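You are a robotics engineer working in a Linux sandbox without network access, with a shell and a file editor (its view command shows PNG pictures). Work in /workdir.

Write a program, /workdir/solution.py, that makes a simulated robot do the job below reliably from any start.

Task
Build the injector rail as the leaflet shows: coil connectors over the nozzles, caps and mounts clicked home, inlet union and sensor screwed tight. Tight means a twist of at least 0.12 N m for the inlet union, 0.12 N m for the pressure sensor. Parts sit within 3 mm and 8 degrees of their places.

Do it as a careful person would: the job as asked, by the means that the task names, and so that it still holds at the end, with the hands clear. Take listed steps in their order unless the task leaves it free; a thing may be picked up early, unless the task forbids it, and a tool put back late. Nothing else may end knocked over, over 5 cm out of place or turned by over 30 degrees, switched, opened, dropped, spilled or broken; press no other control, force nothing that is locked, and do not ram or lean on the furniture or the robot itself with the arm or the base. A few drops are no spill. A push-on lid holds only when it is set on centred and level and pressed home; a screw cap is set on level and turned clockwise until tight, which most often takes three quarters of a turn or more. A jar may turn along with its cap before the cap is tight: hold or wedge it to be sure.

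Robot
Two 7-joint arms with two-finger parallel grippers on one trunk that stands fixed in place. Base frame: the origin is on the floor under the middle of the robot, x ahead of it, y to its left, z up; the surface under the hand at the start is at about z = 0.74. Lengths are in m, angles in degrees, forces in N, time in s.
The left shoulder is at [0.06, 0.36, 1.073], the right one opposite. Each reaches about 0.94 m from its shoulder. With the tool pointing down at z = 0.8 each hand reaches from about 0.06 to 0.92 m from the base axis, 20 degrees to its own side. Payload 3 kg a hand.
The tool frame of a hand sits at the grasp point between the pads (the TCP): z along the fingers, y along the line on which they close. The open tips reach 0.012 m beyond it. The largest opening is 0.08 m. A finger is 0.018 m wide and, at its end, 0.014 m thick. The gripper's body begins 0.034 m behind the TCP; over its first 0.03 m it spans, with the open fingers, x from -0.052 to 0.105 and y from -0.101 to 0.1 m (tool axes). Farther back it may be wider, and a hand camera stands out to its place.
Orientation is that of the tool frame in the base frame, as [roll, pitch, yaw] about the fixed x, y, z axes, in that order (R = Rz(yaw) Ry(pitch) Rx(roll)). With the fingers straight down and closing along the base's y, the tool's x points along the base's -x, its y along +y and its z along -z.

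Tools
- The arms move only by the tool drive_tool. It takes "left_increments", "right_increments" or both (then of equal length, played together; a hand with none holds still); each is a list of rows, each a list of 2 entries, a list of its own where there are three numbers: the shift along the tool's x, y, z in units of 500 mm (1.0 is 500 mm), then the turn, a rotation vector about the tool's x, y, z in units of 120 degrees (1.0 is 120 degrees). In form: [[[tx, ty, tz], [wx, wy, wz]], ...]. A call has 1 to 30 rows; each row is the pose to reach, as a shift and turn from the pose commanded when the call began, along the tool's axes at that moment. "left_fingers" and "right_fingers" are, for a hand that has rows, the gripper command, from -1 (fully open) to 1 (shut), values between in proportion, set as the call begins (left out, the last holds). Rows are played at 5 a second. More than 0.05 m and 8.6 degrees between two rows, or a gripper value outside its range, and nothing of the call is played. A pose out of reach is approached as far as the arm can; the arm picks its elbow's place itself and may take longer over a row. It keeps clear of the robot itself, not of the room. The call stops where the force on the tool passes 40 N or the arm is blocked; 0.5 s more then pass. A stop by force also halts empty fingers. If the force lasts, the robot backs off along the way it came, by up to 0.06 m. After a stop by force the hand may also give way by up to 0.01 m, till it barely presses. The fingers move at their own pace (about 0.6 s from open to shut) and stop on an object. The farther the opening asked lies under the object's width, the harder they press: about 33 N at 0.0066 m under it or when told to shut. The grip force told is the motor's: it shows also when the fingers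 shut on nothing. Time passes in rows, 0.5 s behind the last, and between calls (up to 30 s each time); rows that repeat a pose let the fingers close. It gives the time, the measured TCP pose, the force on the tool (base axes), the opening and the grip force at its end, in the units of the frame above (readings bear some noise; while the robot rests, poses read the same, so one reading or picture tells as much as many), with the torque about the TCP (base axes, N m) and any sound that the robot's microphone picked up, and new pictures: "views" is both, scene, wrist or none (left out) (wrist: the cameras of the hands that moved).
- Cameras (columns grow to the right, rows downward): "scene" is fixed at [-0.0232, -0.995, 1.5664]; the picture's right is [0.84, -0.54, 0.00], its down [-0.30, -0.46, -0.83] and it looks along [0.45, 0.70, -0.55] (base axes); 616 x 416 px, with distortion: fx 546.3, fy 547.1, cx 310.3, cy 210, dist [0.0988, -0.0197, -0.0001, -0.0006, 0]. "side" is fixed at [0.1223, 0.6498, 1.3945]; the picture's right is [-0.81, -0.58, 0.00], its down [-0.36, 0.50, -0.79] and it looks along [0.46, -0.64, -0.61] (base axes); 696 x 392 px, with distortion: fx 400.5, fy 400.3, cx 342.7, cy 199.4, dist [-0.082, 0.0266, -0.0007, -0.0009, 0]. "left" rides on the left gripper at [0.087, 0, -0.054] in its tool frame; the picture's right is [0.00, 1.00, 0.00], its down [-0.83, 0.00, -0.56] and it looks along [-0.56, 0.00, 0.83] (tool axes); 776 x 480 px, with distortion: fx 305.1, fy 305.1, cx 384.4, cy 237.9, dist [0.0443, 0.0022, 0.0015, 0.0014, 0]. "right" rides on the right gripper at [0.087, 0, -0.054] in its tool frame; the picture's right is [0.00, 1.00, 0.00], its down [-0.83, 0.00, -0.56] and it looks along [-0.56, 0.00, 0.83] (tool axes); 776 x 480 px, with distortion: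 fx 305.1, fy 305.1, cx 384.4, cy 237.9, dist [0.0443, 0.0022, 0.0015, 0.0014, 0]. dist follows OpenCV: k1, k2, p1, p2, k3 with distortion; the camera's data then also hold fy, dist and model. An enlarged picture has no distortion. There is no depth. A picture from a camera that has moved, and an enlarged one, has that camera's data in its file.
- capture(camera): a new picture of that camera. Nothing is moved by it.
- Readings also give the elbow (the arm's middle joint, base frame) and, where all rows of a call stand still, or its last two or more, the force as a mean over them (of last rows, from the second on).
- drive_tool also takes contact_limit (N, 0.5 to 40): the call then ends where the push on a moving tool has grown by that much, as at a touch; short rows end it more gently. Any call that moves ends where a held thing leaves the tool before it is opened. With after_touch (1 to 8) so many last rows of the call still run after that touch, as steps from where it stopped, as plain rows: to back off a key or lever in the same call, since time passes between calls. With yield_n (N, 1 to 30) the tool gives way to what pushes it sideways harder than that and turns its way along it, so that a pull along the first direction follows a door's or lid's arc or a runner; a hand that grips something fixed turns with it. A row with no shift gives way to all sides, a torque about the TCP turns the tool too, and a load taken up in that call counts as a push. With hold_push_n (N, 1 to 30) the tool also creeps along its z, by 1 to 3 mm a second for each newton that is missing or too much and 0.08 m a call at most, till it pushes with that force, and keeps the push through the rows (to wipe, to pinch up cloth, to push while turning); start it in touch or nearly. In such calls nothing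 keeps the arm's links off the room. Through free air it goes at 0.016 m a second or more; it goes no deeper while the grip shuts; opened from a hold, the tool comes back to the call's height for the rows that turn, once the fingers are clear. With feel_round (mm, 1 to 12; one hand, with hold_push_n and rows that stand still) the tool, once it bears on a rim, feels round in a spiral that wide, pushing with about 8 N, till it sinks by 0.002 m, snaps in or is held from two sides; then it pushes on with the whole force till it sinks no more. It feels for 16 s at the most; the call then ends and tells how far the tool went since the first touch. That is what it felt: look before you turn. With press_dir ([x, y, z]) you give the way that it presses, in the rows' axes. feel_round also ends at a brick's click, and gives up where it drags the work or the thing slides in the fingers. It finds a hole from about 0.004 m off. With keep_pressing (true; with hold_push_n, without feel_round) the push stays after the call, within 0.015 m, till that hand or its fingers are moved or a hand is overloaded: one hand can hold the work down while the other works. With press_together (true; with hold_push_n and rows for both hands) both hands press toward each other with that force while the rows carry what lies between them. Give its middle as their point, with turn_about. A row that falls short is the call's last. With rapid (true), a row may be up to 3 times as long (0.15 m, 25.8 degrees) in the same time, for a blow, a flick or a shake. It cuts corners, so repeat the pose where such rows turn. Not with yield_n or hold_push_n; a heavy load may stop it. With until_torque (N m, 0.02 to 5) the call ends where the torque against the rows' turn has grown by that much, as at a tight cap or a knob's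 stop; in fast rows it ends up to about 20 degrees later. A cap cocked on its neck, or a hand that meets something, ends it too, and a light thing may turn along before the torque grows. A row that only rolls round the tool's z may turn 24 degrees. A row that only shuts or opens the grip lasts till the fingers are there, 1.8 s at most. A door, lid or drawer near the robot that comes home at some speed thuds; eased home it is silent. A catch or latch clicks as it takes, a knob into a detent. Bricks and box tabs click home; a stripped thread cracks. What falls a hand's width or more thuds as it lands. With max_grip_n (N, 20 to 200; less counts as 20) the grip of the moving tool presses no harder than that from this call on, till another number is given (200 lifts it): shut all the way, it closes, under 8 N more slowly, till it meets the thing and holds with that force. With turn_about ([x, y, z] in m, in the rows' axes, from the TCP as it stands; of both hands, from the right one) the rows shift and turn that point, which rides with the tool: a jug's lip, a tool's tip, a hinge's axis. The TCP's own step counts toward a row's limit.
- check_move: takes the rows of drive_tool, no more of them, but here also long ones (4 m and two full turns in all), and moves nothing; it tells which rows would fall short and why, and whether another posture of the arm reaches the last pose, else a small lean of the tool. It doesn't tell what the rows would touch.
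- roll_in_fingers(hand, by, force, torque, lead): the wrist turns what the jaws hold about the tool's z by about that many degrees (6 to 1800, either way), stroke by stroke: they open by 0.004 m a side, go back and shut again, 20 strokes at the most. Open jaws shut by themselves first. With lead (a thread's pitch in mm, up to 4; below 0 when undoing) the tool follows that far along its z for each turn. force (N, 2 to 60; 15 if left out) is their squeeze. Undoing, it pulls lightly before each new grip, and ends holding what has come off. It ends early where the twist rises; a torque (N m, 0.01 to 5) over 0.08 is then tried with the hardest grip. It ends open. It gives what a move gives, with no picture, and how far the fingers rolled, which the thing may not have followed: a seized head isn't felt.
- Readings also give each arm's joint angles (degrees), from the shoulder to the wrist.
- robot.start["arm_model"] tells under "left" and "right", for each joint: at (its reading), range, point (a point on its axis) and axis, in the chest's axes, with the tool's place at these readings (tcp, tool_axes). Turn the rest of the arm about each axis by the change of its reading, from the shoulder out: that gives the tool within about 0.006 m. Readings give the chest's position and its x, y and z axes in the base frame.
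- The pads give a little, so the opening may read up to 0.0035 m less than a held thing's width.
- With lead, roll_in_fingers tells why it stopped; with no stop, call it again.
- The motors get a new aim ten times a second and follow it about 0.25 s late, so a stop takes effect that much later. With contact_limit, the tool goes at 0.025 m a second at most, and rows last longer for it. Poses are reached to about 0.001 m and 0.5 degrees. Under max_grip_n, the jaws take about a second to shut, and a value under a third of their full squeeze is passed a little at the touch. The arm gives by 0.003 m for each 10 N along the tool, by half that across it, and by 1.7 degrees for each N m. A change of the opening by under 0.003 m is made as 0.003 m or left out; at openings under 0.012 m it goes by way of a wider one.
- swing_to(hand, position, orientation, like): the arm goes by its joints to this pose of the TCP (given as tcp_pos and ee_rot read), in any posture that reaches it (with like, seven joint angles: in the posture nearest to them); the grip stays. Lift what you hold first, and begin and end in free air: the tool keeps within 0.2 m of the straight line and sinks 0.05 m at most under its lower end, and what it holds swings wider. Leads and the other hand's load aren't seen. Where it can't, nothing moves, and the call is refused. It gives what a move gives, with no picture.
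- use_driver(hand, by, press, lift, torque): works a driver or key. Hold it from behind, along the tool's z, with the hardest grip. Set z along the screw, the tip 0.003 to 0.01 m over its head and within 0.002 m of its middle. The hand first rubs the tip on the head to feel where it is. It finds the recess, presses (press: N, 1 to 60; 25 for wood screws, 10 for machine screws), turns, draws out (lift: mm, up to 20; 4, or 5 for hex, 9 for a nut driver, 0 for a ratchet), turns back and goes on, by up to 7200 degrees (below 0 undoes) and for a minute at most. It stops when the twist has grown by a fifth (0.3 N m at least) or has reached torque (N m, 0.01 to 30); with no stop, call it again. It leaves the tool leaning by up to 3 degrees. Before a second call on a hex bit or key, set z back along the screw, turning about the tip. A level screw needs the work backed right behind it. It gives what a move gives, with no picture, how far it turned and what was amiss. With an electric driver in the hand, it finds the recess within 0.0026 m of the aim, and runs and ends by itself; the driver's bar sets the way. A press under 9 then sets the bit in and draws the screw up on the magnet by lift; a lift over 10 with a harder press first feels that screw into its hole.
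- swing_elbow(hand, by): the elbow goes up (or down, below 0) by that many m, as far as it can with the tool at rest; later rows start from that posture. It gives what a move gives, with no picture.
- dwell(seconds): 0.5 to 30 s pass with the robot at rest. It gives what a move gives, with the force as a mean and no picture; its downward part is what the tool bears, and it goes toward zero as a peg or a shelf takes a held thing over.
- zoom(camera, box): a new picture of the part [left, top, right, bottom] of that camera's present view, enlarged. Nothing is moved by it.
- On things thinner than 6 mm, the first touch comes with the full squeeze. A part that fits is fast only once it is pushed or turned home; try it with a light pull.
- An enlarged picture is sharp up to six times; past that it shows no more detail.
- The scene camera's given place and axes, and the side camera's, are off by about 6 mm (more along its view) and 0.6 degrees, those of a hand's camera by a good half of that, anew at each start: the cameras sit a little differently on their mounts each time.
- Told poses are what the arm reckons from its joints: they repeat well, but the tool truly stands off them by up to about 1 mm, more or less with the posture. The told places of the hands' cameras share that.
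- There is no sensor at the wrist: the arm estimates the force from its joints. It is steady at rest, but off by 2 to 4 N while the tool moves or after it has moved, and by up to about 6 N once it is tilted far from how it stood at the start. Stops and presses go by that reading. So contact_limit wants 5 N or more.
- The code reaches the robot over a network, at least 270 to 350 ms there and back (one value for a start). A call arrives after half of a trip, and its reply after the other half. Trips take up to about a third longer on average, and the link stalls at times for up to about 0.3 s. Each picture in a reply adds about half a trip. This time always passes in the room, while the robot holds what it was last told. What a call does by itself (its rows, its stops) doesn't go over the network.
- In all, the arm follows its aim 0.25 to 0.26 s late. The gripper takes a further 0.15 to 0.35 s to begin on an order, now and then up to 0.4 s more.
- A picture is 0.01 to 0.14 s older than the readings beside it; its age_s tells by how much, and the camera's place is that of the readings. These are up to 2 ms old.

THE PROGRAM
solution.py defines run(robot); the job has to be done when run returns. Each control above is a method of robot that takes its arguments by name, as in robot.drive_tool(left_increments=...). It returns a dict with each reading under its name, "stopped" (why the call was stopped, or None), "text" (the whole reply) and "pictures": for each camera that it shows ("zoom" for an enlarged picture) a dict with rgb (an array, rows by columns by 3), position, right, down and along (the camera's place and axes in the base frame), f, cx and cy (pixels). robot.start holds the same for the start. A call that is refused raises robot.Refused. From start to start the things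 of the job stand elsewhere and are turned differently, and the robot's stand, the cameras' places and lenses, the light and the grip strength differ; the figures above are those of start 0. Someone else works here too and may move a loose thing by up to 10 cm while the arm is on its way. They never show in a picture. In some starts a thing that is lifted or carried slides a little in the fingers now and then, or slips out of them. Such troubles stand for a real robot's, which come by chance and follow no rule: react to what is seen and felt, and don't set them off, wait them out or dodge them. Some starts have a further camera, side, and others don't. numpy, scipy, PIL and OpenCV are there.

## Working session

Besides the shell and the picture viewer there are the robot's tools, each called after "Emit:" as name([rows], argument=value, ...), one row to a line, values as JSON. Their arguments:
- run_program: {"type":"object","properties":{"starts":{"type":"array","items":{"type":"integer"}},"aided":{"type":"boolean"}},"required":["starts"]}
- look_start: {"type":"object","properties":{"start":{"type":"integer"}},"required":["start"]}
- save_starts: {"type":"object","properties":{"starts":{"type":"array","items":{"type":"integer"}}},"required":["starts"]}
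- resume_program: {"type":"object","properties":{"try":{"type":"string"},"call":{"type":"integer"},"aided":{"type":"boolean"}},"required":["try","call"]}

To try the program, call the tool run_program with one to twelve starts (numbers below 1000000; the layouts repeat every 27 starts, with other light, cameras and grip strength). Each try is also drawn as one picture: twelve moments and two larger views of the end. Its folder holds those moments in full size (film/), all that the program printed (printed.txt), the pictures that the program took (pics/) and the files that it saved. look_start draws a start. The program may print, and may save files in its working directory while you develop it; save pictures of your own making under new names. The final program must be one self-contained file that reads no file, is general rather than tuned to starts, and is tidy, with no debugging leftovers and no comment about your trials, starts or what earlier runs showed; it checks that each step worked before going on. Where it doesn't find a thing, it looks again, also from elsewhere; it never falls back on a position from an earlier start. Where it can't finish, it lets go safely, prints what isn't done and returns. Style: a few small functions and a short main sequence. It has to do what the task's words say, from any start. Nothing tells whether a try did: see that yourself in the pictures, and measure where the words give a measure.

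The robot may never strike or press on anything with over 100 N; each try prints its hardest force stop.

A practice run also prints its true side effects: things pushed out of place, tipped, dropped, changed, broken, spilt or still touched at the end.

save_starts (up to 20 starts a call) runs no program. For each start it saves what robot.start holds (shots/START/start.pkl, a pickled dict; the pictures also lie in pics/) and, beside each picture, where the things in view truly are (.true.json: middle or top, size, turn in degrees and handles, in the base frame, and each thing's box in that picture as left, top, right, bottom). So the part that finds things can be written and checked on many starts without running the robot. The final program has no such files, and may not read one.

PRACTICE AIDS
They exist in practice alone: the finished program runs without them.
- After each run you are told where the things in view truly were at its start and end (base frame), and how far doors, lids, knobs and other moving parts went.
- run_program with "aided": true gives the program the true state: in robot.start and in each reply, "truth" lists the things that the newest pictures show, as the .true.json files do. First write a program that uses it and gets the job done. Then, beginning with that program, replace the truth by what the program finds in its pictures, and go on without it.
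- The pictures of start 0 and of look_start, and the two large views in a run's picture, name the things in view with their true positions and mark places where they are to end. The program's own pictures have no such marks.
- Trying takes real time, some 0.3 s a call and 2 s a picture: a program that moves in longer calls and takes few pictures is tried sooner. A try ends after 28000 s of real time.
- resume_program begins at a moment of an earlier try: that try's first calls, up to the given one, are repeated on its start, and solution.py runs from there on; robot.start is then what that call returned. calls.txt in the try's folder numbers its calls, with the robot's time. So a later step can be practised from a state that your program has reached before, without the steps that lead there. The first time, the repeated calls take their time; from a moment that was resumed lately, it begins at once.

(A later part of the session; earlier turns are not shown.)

```bash
cd /workdir && ls -la dev dev/src runs | head -120
```

```text
dev:
total 12440
drwxr-xr-x 3 agent agent    4096 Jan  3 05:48 .
drwxr-xr-x 7 agent agent    4096 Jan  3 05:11 ..
-rw-r--r-- 1 agent agent    1239 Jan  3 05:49 a.txt
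-rw-r--r-- 1 agent agent     633 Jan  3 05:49 b.txt
-rw-r--r-- 1 agent agent    2342 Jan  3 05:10 ba.py
-rw-r--r-- 1 agent agent    2718 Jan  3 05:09 ba_f.py
-rw-r--r-- 1 agent agent    4536 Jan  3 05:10 ba_r.py
-rwxr-xr-x 1 agent agent      57 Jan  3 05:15 build.sh
-rw-r--r-- 1 agent agent    5648 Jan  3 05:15 cal.pkl
-rw-r--r-- 1 agent agent     759 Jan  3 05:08 common.py
-rw-r--r-- 1 agent agent    1184 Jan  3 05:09 f.pkl
-rw-r--r-- 1 agent agent    2987 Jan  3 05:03 lib0.py
-rw-r--r-- 1 agent agent 2318938 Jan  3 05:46 m.png
-rw-r--r-- 1 agent agent 3889826 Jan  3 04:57 m0.png
-rw-r--r-- 1 agent agent 2537601 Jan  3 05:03 m1.png
-rw-r--r-- 1 agent agent 3803322 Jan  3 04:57 m2.png
-rw-r--r-- 1 agent agent     449 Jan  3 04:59 mont.py
-rw-r--r-- 1 agent agent   43377 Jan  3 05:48 sol.py
-rw-r--r-- 1 agent agent   21050 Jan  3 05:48 sol_old.py
drwxr-xr-x 2 agent agent    4096 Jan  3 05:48 src
-rw-r--r-- 1 agent agent     599 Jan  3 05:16 t2.py
-rw-r--r-- 1 agent agent     543 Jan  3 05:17 t3.py
-rw-r--r-- 1 agent agent     832 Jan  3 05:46 t4.py
-rw-r--r-- 1 agent agent     825 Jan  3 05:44 t5.py
-rw-r--r-- 1 agent agent    1203 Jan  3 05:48 t6.py
-rw-r--r-- 1 agent agent    1164 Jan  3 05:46 t_cal.py
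-rw-r--r-- 1 agent agent     652 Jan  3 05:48 t_fit.py
-rw-r--r-- 1 agent agent    3485 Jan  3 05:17 tune.py
-rw-r--r-- 1 agent agent    8204 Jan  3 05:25 x1.py

dev/src:
total 64
drwxr-xr-x 2 agent agent  4096 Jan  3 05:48 .
drwxr-xr-x 3 agent agent  4096 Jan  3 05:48 ..
-rw-r--r-- 1 agent agent  6121 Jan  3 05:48 a_geometry.py
-rw-r--r-- 1 agent agent  5069 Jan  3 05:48 b_shapes.py
-rw-r--r-- 1 agent agent 13385 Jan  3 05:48 c_vision.py
-rw-r--r-- 1 agent agent  9682 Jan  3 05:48 d_arm.py
-rw-r--r-- 1 agent agent  9120 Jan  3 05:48 e_bench.py

runs:
total 108
drwxr-xr-x 27 agent agent 4096 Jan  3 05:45 .
drwxr-xr-x  7 agent agent 4096 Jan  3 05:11 ..
drwxr-xr-x  4 agent agent 4096 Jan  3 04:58 003_start0
drwxr-xr-x  4 agent agent 4096 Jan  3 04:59 004_start0
drwxr-xr-x  4 agent agent 4096 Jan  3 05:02 005_start4
drwxr-xr-x  4 agent agent 4096 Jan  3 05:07 006_start2
drwxr-xr-x  4 agent agent 4096 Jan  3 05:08 006_start25
drwxr-xr-x  4 agent agent 4096 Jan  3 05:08 006_start48
drwxr-xr-x  4 agent agent 4096 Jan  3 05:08 006_start52
drwxr-xr-x  4 agent agent 4096 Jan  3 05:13 007_start109
drwxr-xr-x  4 agent agent 4096 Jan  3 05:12 007_start111
drwxr-xr-x  4 agent agent 4096 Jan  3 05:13 007_start112
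drwxr-xr-x  4 agent agent 4096 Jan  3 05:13 007_start115
drwxr-xr-x  4 agent agent 4096 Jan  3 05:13 007_start117
drwxr-xr-x  4 agent agent 4096 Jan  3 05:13 007_start120
drwxr-xr-x  4 agent agent 4096 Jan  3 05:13 007_start122
drwxr-xr-x  4 agent agent 4096 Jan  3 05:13 007_start124
drwxr-xr-x  4 agent agent 4096 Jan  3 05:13 007_start125
drwxr-xr-x  4 agent agent 4096 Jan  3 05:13 007_start128
drwxr-xr-x  4 agent agent 4096 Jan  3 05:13 007_start131
drwxr-xr-x  4 agent agent 4096 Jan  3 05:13 007_start134
drwxr-xr-x  4 agent agent 4096 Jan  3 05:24 008_start0
drwxr-xr-x  4 agent agent 4096 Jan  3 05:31 009_start0
drwxr-xr-x  4 agent agent 4096 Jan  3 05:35 010_start0
drwxr-xr-x  4 agent agent 4096 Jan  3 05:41 011_start0
drwxr-xr-x  4 agent agent 4096 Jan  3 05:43 012_start0
drwxr-xr-x  4 agent agent 4096 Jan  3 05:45 013_start9
```

```bash
cd /workdir/dev && cat src/a_geometry.py src/b_shapes.py
```

```text
"""Builds the injector rail: mounts, union and sensor, plungers, coils, caps.

Things are found by fitting their shapes to the hand cameras' pictures. A part that lies on
its side is stood up by passing it from one hand to the other.
Lengths are in mm and angles in degrees; a pose is a 4 x 4 matrix.
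"""
import itertools
from dataclasses import dataclass
from functools import cache, cached_property

import cv2
import numpy as np
from numpy.linalg import inv, norm
from scipy import ndimage
from scipy.spatial import ConvexHull
from scipy.spatial.transform import Rotation

X, Y, Z = np.eye(3)
TABLE = 740.0


class Setback(Exception):
    """A step did not work."""


# ---------------------------------------------------------------- geometry

def pose(shift=(0, 0, 0), turn=(0, 0, 0)):
    matrix = np.eye(4)
    matrix[:3, :3] = cv2.Rodrigues(np.radians(np.array(turn, float)))[0]
    matrix[:3, 3] = shift
    return matrix


def place(matrix):
    return matrix[:3, 3].copy()


def axis(matrix, index=2):
    return matrix[:3, index].copy()


def rotvec(matrix):
    return Rotation.from_matrix(matrix[:3, :3]).as_rotvec(degrees=True)


def apply(matrix, points):
    return np.asarray(points) @ matrix[:3, :3].T + matrix[:3, 3]


def moved(matrix, shift=(0, 0, 0), turn=(0, 0, 0)):
    """The pose shifted, and turned about its own origin, along the outer axes."""
    return pose(place(matrix) + shift, turn) @ pose(-place(matrix)) @ matrix


def unit(vectors):
    return vectors / (norm(vectors, axis=-1, keepdims=True) + 1e-12)


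def angle(a, b):
    return np.degrees(np.arccos(np.clip(unit(a) @ unit(b), -1, 1)))


def bearing(vector):
    return np.degrees(np.arctan2(vector[1], vector[0]))


def wrap(degrees):
    return (degrees + 180) % 360 - 180


def ramp(values, zero, one):
    return np.clip((values - zero) / (one - zero), 0, 1)


def box(xs, ys, zs):
    return np.array(list(itertools.product(xs, ys, zs)), float)


def lathe(*profile, at=(0, 0), sides=32):
    """Corners of a convex turned piece, from its (height, radius) profile."""
    turns = np.arange(sides) * 2 * np.pi / sides
    return np.array([(at[0] + r * np.cos(t), at[1] + r * np.sin(t), z)
                     for z, r in profile for t in turns])


def edge_samples(hull, step):
    """Rows of point, direction and the normals of the two faces, along a convex piece's edges."""
    rows = []
    for face, others in enumerate(hull.neighbors):
        for corner, other in enumerate(others):
            normals = hull.equations[[face, other], :3]
            if other > face and normals[0] @ normals[1] < 0.9999:
                a, b = hull.points[np.delete(hull.simplices[face], corner)]
                count = max(1, round(norm(b - a) / step))
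                rows += [[a + (b - a) * (k + 0.5) / count, unit(b - a), *normals]
                         for k in range(count)]
    return rows


def skin_samples(hull, step):
    """Rows of point and normal, spread over a convex piece's faces."""
    triangles = hull.points[hull.simplices]
    sides = triangles[:, 1:] - triangles[:, :1]
    area = np.cumsum(norm(np.cross(sides[:, 0], sides[:, 1]), axis=1)) / 2
    faces = np.searchsorted(area, np.arange(step ** 2 / 2, area[-1], step ** 2))
    shares = np.random.default_rng(0).dirichlet([1, 1, 1], len(faces))
    return np.stack([np.einsum("ij,ijk->ik", shares, triangles[faces]),
                     hull.equations[faces, :3]], axis=1)


def bounds(hull):
    """The planes of a convex piece's faces and of the box round it."""
    sides = np.column_stack([np.vstack([np.eye(3), -np.eye(3)]),
                             np.concatenate([-hull.max_bound, hull.min_bound])])
    return np.unique(np.vstack([hull.equations, sides]).round(4), axis=0)


class Shape:
    """A body made of convex pieces, each given as (colour, corners)."""

    def __init__(self, *pieces, step=1.5):
        hulls = [ConvexHull(corners) for _, corners in pieces]
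        skins = [skin_samples(hull, 2 * step) for hull in hulls]
        self.step = step
        self.pieces = [corners for _, corners in pieces]
        self.planes = [bounds(hull) for hull in hulls]
        self.edges = np.array([row for hull in hulls for row in edge_samples(hull, step)])
        self.skin = np.vstack(skins)
        self.colours = np.repeat([colour for colour, _ in pieces], [len(s) for s in skins])
        self.corners = np.vstack(self.pieces)
        self.cloud = np.vstack([self.corners, self.skin[:, 0]])
        self.middle = (self.corners.min(0) + self.corners.max(0)) / 2
        self.radius = norm(self.corners - self.middle, axis=1).max()

    def hides(self, points, eye, skin=0.9):
        """Which points lie behind or inside the body, as seen from the eye."""
        hidden = np.zeros(len(points), bool)
        for planes in self.planes:
            near = points @ planes[:, :3].T + planes[:, 3] + skin
            far = planes[:, :3] @ eye + planes[:, 3] + skin
            cut = near / (near - far + 1e-9)
            enter = np.where(near > far, cut, 0).max(1, initial=0)
            hidden |= enter < np.where(near < far, cut, 1).min(1, initial=1)
        return hidden

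    def outline(self, eye):
        """Points, directions and weights of the edges in sight; creases count less than rims."""
        facing = np.einsum("ijk,ik->ij", self.edges[:, 2:], eye - self.edges[:, 0]) > 0
        sharp = np.einsum("ij,ij->i", self.edges[:, 2], self.edges[:, 3]) < 0.9
        weights = np.where(facing.all(1), 0.5 * sharp, facing.any(1))
        seen = np.flatnonzero(weights)
        seen = seen[~self.hides(self.edges[seen, 0], eye)]
        return self.edges[seen, 0], self.edges[seen, 1], weights[seen]

    def face(self, eye, count=120):
        """Points, colours and apparent sizes of some patches of the surface in sight."""
        sizes = np.einsum("ij,ij->i", self.skin[:, 1], unit(eye - self.skin[:, 0]))
        seen = np.flatnonzero(sizes > 0.3)
        seen = seen[::1 + len(seen) // count]
        seen = seen[~self.hides(self.skin[seen, 0], eye)]
        return self.skin[seen, 0], self.colours[seen], sizes[seen]


# ---------------------------------------------------------------- the things of the job

@dataclass(eq=False)
class Kind:
    """A sort of thing. Its z axis runs from its foot to its top, as it sits when fitted."""

    name: str
    shape: Shape
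    rests: tuple = ((0, 0),)    # tilts and rolls in which it can rest on the table
    colour: str = ""            # a colour that gives it away
    sides: int = 0              # how often its look repeats round its axis; 0 if it is round
    top: float = 0              # height on it of the grasp point when held from above,
    flank: float = 0            # and when held across to be handed over
    spots: tuple = ()           # its places on the rail
    mouth: float = 0            # height on the rail where its foot goes in,
    home: float = 0             # and where its foot ends up
    joint: str = "loose"


@dataclass(eq=False)
class Thing:
    kind: Kind
    at: np.ndarray

    @property
    def middle(self):
        return apply(self.at, self.kind.shape.middle)

    @property
    def cloud(self):
        return apply(self.at, self.kind.shape.cloud)


@dataclass(eq=False)
class Seat:
    kind: Kind
    spot: tuple
    filled: bool = False
    fastened: bool = False
    checked: bool = False


def disc(height, radius, at=(0, 0)):
    return lathe((height - 0.1, 0), (height, radius), at=at)


TUBES = [(x, -11.5) for x in (-51, -17, 17, 51)]
PORTS = [(-96, -11.5), (96, -11.5)]
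SOCKETS = [(-62, 35.6), (62, 35.6)]

RAIL = Kind("rail", Shape(
    ("grey", box((-111.8, 111.8), (-33.2, 50.3), (0, 2.3))),
    ("grey", box((-75.2, 75.2), (-28.1, 5.1), (2.3, 26.2))),
    *[("grey", box((75.2 * end, 109.3 * end), (-28, 5), (2.3, 18.4))) for end in (-1, 1)],
    *[("steel", lathe((26.2, 7.5), (62, 7.5), at=at)) for at in TUBES],
    *[("black", disc(61.8, 5.5, at)) for at in TUBES],
    *[("grey", lathe((18.4, 10.9), (27.3, 10.9), at=at)) for at in PORTS],
    *[("black", disc(26.5, 5.5, at)) for at in PORTS],
    *[("grey", lathe((2.3, 10.8), (12, 10.8), at=at)) for at in SOCKETS],
    *[("steel", disc(11.2, 6.05, at)) for at in SOCKETS],
    *[("brass", apply(pose((x, -28, 11.5), 90 * X), lathe((0, 3), (22.5, 2.7), sides=16)))
      for x, _ in TUBES],
    step=3), sides=1)
PLATE = Kind("parts plate", Shape(
    ("grey", box((-87, 87), (-51, 51), (0, 14))),
    *[("black", disc(14, 5.7, (x, y))) for x in (-63, -21, 21, 63) for y in (-28, 28)],
    step=3), sides=2)
MOUNT = Kind("rubber mount", Shape(
    ("black", lathe((0, 4.2), (1.2, 5.4), (8, 5.4))),
    ("black", lathe((8, 9.2), (8.8, 10), (23, 10))),
    ("steel", lathe((23, 10), (24.5, 10))),
    ("steel", lathe((24.5, 2.8), (35.7, 2.8), (36.5, 2), sides=16))),
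    rests=((90, 0), (0, 0)), top=29, flank=6.5, spots=SOCKETS, mouth=12, home=4.8, joint="click")
UNION = Kind("inlet union", Shape(
    ("brass", lathe((0, 4.2), (1, 5.1), (7.4, 5.1))),
    ("brass", lathe((7.4, 11.5), (17.3, 11.5), sides=6)),
    ("brass", lathe((17.3, 4.9), (35.5, 6), (40, 4.9)))),
    rests=((100.5, 30), (100.5, 10), (100.5, 50), (90, 0), (90, 30), (0, 0)), colour="brass",
    sides=6, top=33, flank=10, spots=PORTS[:1], mouth=27.3, home=21, joint="screw")
SENSOR = Kind("pressure sensor", Shape(
    ("brass", lathe((0, 4.2), (1, 5.1), (7, 5.1))),
    ("blue", lathe((7, 11), (7.5, 11.5), (25.5, 11.5), (27, 10))),
    ("black", lathe((27, 7.4), (38, 7.4), (39, 6.4)))),
    rests=((90, 0), (0, 0)), colour="blue",
    top=33, flank=10, spots=PORTS[1:], mouth=27.3, home=21, joint="screw")
PLUNGER = Kind("plunger", Shape(
    ("black", lathe((0, 4.3), (1, 4.9), (2.5, 4.9))),
    ("steel", lathe((2.5, 5), (33.2, 5), (34, 4.2)))),
    rests=((0, 0), (90, 0)), top=31, flank=8, spots=TUBES, mouth=62, home=33)
COIL = Kind("coil", Shape(
    ("red", lathe((0, 12.6), (0.4, 13), (27.4, 13), (28, 12.4))),
    ("red", disc(28, 8)), ("red", disc(0.1, 8)),
    ("steel", box((-8.5, 8.5), (12.5, 14.3), (0, 28))),
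    ("black", box((-8.7, 8.7), (-25.7, -11), (13.4, 26.7)))),
    rests=((0, 0), (180, 0), *[(90, roll) for roll in (0, 80, 108, 180, 252, 280)]), colour="red",
    sides=1, top=26, flank=3, spots=TUBES, mouth=62, home=26.2)
CAP = Kind("cap", Shape(
    ("black", lathe((0, 10.6), (0.4, 11), (14.8, 11), (16, 9.8))), ("black", disc(0.1, 8))),
    rests=((0, 0), (180, 0), (90, 0)),
    top=17, flank=-3, spots=TUBES, mouth=62, home=55.6, joint="click")
LEAFLET = (MOUNT, UNION, SENSOR, PLUNGER, COIL, CAP)


def grounded(kind, at, level=TABLE):
    """The pose lowered or raised until the thing rests at that level."""
    return moved(at, (level - apply(at, kind.shape.corners)[:, 2].min()) * Z)


def resting(kind, rest, point, level=TABLE):
    """Poses, in all headings, of a thing that rests with its middle over a point."""
    tilt, roll = rest
    at = pose(turn=tilt * X) @ pose(turn=roll * Z) @ pose(-kind.shape.middle)
    headings = np.arange(0, 360 / (1 if tilt else kind.sides or 360), 15 if kind.spots else 5)
    return [pose(point * (1, 1, 0), heading * Z) @ grounded(kind, at, level) for heading in headings]
```

```bash
cd /workdir/dev && cat src/c_vision.py
```

```text
# ---------------------------------------------------------------- fitting shapes to pictures

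WOOD = np.float32([165, 140, 105])


def gradients(rgb, blur):
    """The colour gradient's structure tensor (xx, xy, yy) at each pixel."""
    dy, dx = np.gradient(cv2.GaussianBlur(rgb, (0, 0), blur), axis=(0, 1))
    return np.dstack([(dx * dx).sum(2), (dx * dy).sum(2), (dy * dy).sum(2)])


def edge_power(tensor, nx, ny):
    """The squared gradient along a direction, where it mainly runs that way."""
    along = tensor[..., 0] * nx * nx + 2 * tensor[..., 1] * nx * ny + tensor[..., 2] * ny * ny
    return np.maximum(along - 4 * (tensor[..., 0] + tensor[..., 2] - along), 0)


def tints(rgb):
    """Redness, yellowness and lightness; shade changes only the last."""
    return np.log(rgb + 8) @ np.float32([[1, 0, 1 / 3], [-1, 1, 1 / 3], [0, -1, 1 / 3]])


def wood_around(tint, width):
    """The tint of the table's wood near each pixel, followed gradually into glare and shade."""
    sparse = tint[::4, ::4]
    wood = np.broadcast_to(tints(WOOD), sparse.shape)
    window = (int(width / 4) + 1,) * 2
    for limits in (0.09, 0.09, 0.6), (0.05, 0.06, 0.4), (0.04, 0.05, 0.4):
        wooden = np.float32((abs(sparse - wood) < limits).all(2))
        wood = ((cv2.blur(sparse * wooden[..., None], window) + 0.03 * wood)
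                / (cv2.blur(wooden, window) + 0.03)[..., None])
    return cv2.resize(wood, tint.shape[1::-1])


def white_balance(rgb):
    """Gains that give the table, which fills most of this picture, the colour of wood."""
    red, yellow, _ = np.percentile(tints(np.float32(rgb[rgb.max(2) < 252])), 60, axis=0)
    return WOOD / ((WOOD[1] + 8) * np.exp([red, 0, -yellow]) - 8)


def balanced(rgb, gains):
    """A picture without its camera's colour cast; clipped channels are filled in as for wood."""
    levels = np.float32(rgb * gains)
    return np.where(rgb > 251, (levels / WOOD).max(2, keepdims=True) * WOOD, levels)


class View:
    """A picture without distortion, and the pose of its camera."""

    def __init__(self, rgb, focal, centre, camera):
        self.rgb, self.focal, self.centre, self.camera = rgb, focal, np.array(centre), camera
        self.eye = place(camera)
        self.size = np.array(rgb.shape[1::-1])
        self.screens = []

    def project(self, points):
        local = (points - self.eye) @ self.camera[:3, :3]
        return local[..., :2] / np.maximum(local[..., 2:], 1) * self.focal + self.centre

    def onto(self, pixels, point, normal=Z):
        """Where the pixels' rays meet a plane."""
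        rays = (pixels - self.centre) / self.focal @ self.camera[:3, :2].T + axis(self.camera)
        return self.eye + rays * ((point - self.eye) @ normal / (rays @ normal))[..., None]

    def scale(self, point):
        return self.focal / max((point - self.eye) @ axis(self.camera), 50)

    def shows(self, points):
        """Which points are in the frame and not behind one of the screens (shape, pose)."""
        pixels = self.project(points)
        seen = ((pixels > 2) & (pixels < self.size - 3)).all(1)
        for shape, at in self.screens:
            seen &= ~shape.hides(apply(inv(at), points), apply(inv(at), self.eye), skin=-0.5)
        return seen

    def outline(self, shape, at):
        """Points, pixels, picture normals and weights of a shape's edges in sight."""
        points, directions, weights = shape.outline(apply(inv(at), self.eye))
        points, directions = apply(at, points), directions @ at[:3, :3].T
        pixels = self.project(points)
        normals = unit(self.project(points + 0.1 * directions) - pixels)[:, ::-1] * [1, -1]
        seen = self.shows(points)
        return points[seen], pixels[seen], normals[seen], weights[seen]

    def silhouette(self, shape, at):
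        mask = np.zeros(self.rgb.shape[:2], np.uint8)
        for corners in shape.pieces:
            pixels = self.project(apply(at, corners)).clip(-5000, 5000).round().astype(np.int32)
            cv2.fillConvexPoly(mask, cv2.convexHull(pixels), 1)
        return mask

    def clear(self):
        """Which pixels show none of the screens."""
        return ~np.any([self.silhouette(shape, at) for shape, at in self.screens], axis=0)

    def odd(self):
        """How much each pixel looks like a small thing: not wood, near an edge, and wood around it."""
        edged = ndimage.maximum_filter(self.tensor[..., 0] + self.tensor[..., 2], 15) > 120
        return (1 - self.colours["wood"]) * edged

    def seen_from(self, frame):
        """The same view with all places given in another frame."""
        view = View(self.rgb, self.focal, self.centre, inv(frame) @ self.camera)
        view.screens = [(shape, inv(frame) @ at) for shape, at in self.screens]
        return view

    def shrunk(self, factor):
        rgb = cv2.resize(self.rgb, None, fx=factor, fy=factor, interpolation=cv2.INTER_AREA)
        view = View(rgb, self.focal * factor, (self.centre + 0.5) * factor - 0.5, self.camera)
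        view.screens = self.screens
        return view

    @cached_property
    def tensor(self):
        return gradients(self.rgb, 1.2)

    @cached_property
    def colours(self):
        """How well each pixel matches each colour (0 to 1), judged against the wood near it."""
        tint = tints(cv2.GaussianBlur(self.rgb, (0, 0), 0.8))
        wood = wood_around(tint, 70 * self.focal / max(self.eye[2] - TABLE, 150))
        red, yellow, light = (tint - wood).transpose(2, 0, 1)
        reddish = ramp(red - np.maximum(yellow, 0), 0.1, 0.3)
        blue = ramp(-red - yellow, 0.7, 0.95)
        brass = ramp(yellow, 0.08, 0.22) * (1 - reddish)
        plain = 1 - np.maximum.reduce([reddish, blue, brass])
        grey = ramp(-yellow / wood[..., 1], 0.25, 0.55) * plain
        return {"red": reddish, "blue": blue, "brass": brass, "grey": grey,
                "black": ramp(-light + 0.25 * grey, 0.45, 0.85) * plain,
                "steel": np.maximum(grey, ramp(-light, 0.15, 0.45) * plain),
                "wood": (abs(red) < 0.13) * plain * (1 - grey) * ramp(light, -0.5, -0.3)}


def search(view, shape, guesses, reach, normal=Z):
    """Slides each guessed pose along a plane to where edges and colours fit best; best first."""
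    middle = apply(guesses[0], shape.middle)
    view = view.shrunk(min(1, 2.4 / shape.step / view.scale(middle)))
    span = int(reach * view.scale(middle)) + 1
    tensor = gradients(view.rgb, 0.7)
    powers = [edge_power(tensor, np.cos(t), np.sin(t)) for t in np.arange(12) * np.pi / 12]
    layers = [cv2.blur(cv2.dilate(p / (p + 200), np.ones((2, 2))), (2, 2), anchor=(0, 0))
              for p in powers] + list(view.colours.values())
    layers = np.pad(np.float32(layers), ((0, 0), (span, span), (span, span)), constant_values=0.2)
    windows = np.lib.stride_tricks.sliding_window_view(layers, (2 * span + 1,) * 2, axis=(1, 2))
    layer_of = {colour: 12 + k for k, colour in enumerate(view.colours)}

    def votes(layer, pixels, weights):
        every = slice(None, None, 1 + len(pixels) // 200)
        columns, rows = pixels[every].round().astype(int).T
        return np.tensordot(np.float32(weights[every] / (weights[every].sum() + 1)),
                            windows[np.array(layer, int)[every], rows, columns], 1)

    found = []
    for guess in guesses:
        _, pixels, normals, weights = view.outline(shape, guess)
        score = 0.6 * votes(np.round(bearing(normals.T) / 15) % 12, pixels, weights)
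        points, colours, sizes = shape.face(apply(inv(guess), view.eye))
        seen = view.shows(apply(guess, points))
        score += 0.4 * votes([layer_of[colour] for colour in colours[seen]],
                             view.project(apply(guess, points[seen])), sizes[seen])
        offset = np.array(np.unravel_index(score.argmax(), score.shape))[::-1] - span
        middle = apply(guess, shape.middle)
        shift = view.onto(view.project(middle) + offset, middle, normal) - middle
        found.append((score.max(), moved(guess, shift)))
    return sorted(found, key=lambda entry: -entry[0])


def edge_peaks(view, shape, at, reach):
    """Per outline point: how it moves with the pose, and the picture's edges across it."""
    points, pixels, normals, weights = view.outline(shape, at)
    scale = view.scale(apply(at, shape.middle))
    offsets = np.linspace(-reach, reach, 41)
    if not len(points):
        return np.zeros((0, 6)), np.zeros((0, 39)), np.zeros((0, 39)), weights
    lines = np.float32(pixels[:, None] + normals[:, None] * offsets[:, None] * scale)
    tensor = cv2.remap(view.tensor, lines[..., 0], lines[..., 1], cv2.INTER_CUBIC)
    power = edge_power(tensor, normals[:, :1], normals[:, 1:])
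    before, here, after = power[:, :-2], power[:, 1:-1], power[:, 2:]
    strengths = ((here > before) & (here >= after)) * here / (here + 12 + 0.1 * power.max(1)[:, None])
    between = np.clip((before - after) / (2 * (before - 2 * here + after) - 1e-6), -0.5, 0.5)
    pull = np.stack([((view.project(points + 0.01 * way) - pixels) * normals).sum(1)
                     for way in np.eye(3)], axis=1) / (0.01 * scale)
    motion = np.hstack([pull, np.radians(np.cross(points - apply(at, shape.middle), pull))])
    return motion, offsets[1:-1] + between * reach / 20, strengths, weights


def refine(views, shape, start, slack, widths=(0.9, 0.55, 0.3, 0.2)):
    """Draws a pose onto the pictures' edges. Gives the share of edges that were met, and the pose.

    slack is how far it may well be off: three shifts and three turns, along the outer axes.
    """
    middle = apply(start, shape.middle)
    stiffness = np.diag(1 / np.square(slack, dtype=float))
    change, at = np.zeros(6), start
    for width in widths:
        width = max(width, 0.7 / views[0].scale(middle))
        motion, offsets, strengths, weights = (
            np.concatenate(column)
            for column in zip(*[edge_peaks(view, shape, at, 3.5 * width) for view in views]))
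        step = np.zeros(6)
        for _ in range(12):
            votes = strengths * np.exp(-0.5 * ((offsets - (motion @ step)[:, None]) / width) ** 2)
            met = votes.sum(1)
            rows = motion.T * weights / (met + 0.15) / (8 * width ** 2)
            step = np.linalg.solve(rows * met @ motion + stiffness,
                                   rows @ (votes * offsets).sum(1) - stiffness @ change)
        change += step
        at = pose(middle + change[:3], change[3:]) @ pose(-middle) @ start
    return np.minimum(met, 1) @ weights / (weights.sum() + 5), at


def colour_match(view, shape, at):
    points, colours, sizes = shape.face(apply(inv(at), view.eye))
    seen = view.shows(apply(at, points))
    pixels = view.project(apply(at, points[seen])).round().astype(int)
    matches = [view.colours[colour][row, column]
               for colour, (column, row) in zip(colours[seen], pixels)]
    return matches @ sizes[seen] / (sizes[seen].sum() + 0.5)


def fit(view, shape, guesses, reach, slack, normal=Z):
    """The best fit near any of the guessed poses, as (score from 0 to 1, pose)."""
    found = search(view, shape, guesses, reach, normal)
    if reach > 25:
        again = [moved(at, turn=turn * normal) for _, at in found[:4] for turn in (-2, 0, 2)]
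        found = search(view, shape, again, 8, normal)
    fits = [refine([view], shape, at, slack) for score, at in found[:4] if score > found[0][0] - 0.06]
    return max(((0.65 * met + 0.35 * colour_match(view, shape, at), at) for met, at in fits),
               key=lambda entry: entry[0])


class Fingers:
    """Straight edges of the fully open fingers in the tool frame, to calibrate the camera by."""

    middle = np.zeros(3)
    lines = np.array([
        [(6.30, 41.51, 11.73), (6.75, 51.04, 11.64)], [(8.43, 54.39, 9.36), (8.75, 54.29, -4.81)],
        [(8.65, 55.44, -5.18), (10.20, 65.17, -22.01)], [(5.34, 40.08, 12.36), (2.27, 40.0, 12.41)],
        [(-9.28, 48.19, -5.87), (-10.42, 56.40, -20.06)], [(8.62, 49.46, -5.83), (8.54, 49.51, 8.7)],
        [(-9.32, 39.79, -4.90), (-9.54, 47.36, -4.99)], [(-9.05, 40.1, -5.26), (-9.06, 40.0, 1.68)],
        [(8.64, 48.09, -5.57), (-8.8, 48.07, -5.6)], [(-3.27, 52.01, -23.08), (-10.79, 51.66, -23.55)]])

    def outline(self, eye):
        lines = np.vstack([self.lines, self.lines * (1, -1, 1)])
        points = np.linspace(lines[:, 0], lines[:, 1], 16)[1:-1]
        directions = np.broadcast_to(unit(lines[:, 1] - lines[:, 0]), points.shape)
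        return points.reshape(-1, 3), directions.reshape(-1, 3), np.ones(points.size // 3)

    def find(self, views):
        """Where the fingers seem to stand in views taken in the tool frame: (score, pose)."""
        shifts = np.mgrid[-13:13:0.8, -10:10:0.8, -13:13:0.8].reshape(3, -1).T
        score = 0
        for view in views:
            view = view.shrunk(0.25)
            tensor = cv2.blur(view.tensor, (2, 2))
            points, _, normals, _ = view.outline(self, np.eye(4))
            for point, normal in zip(points[::3], normals[::3]):
                columns, rows = view.project(point + shifts).clip(0, view.size - 1).round().astype(int).T
                power = edge_power(tensor[rows, columns], *normal)
                score = score + power / (power + 200)
        return refine(views, self, pose(shifts[score.argmax()]), (5, 5, 5, 0.5, 0.5, 0.5),
                      widths=(0.7, 0.4, 0.25, 0.12, 0.1))
```

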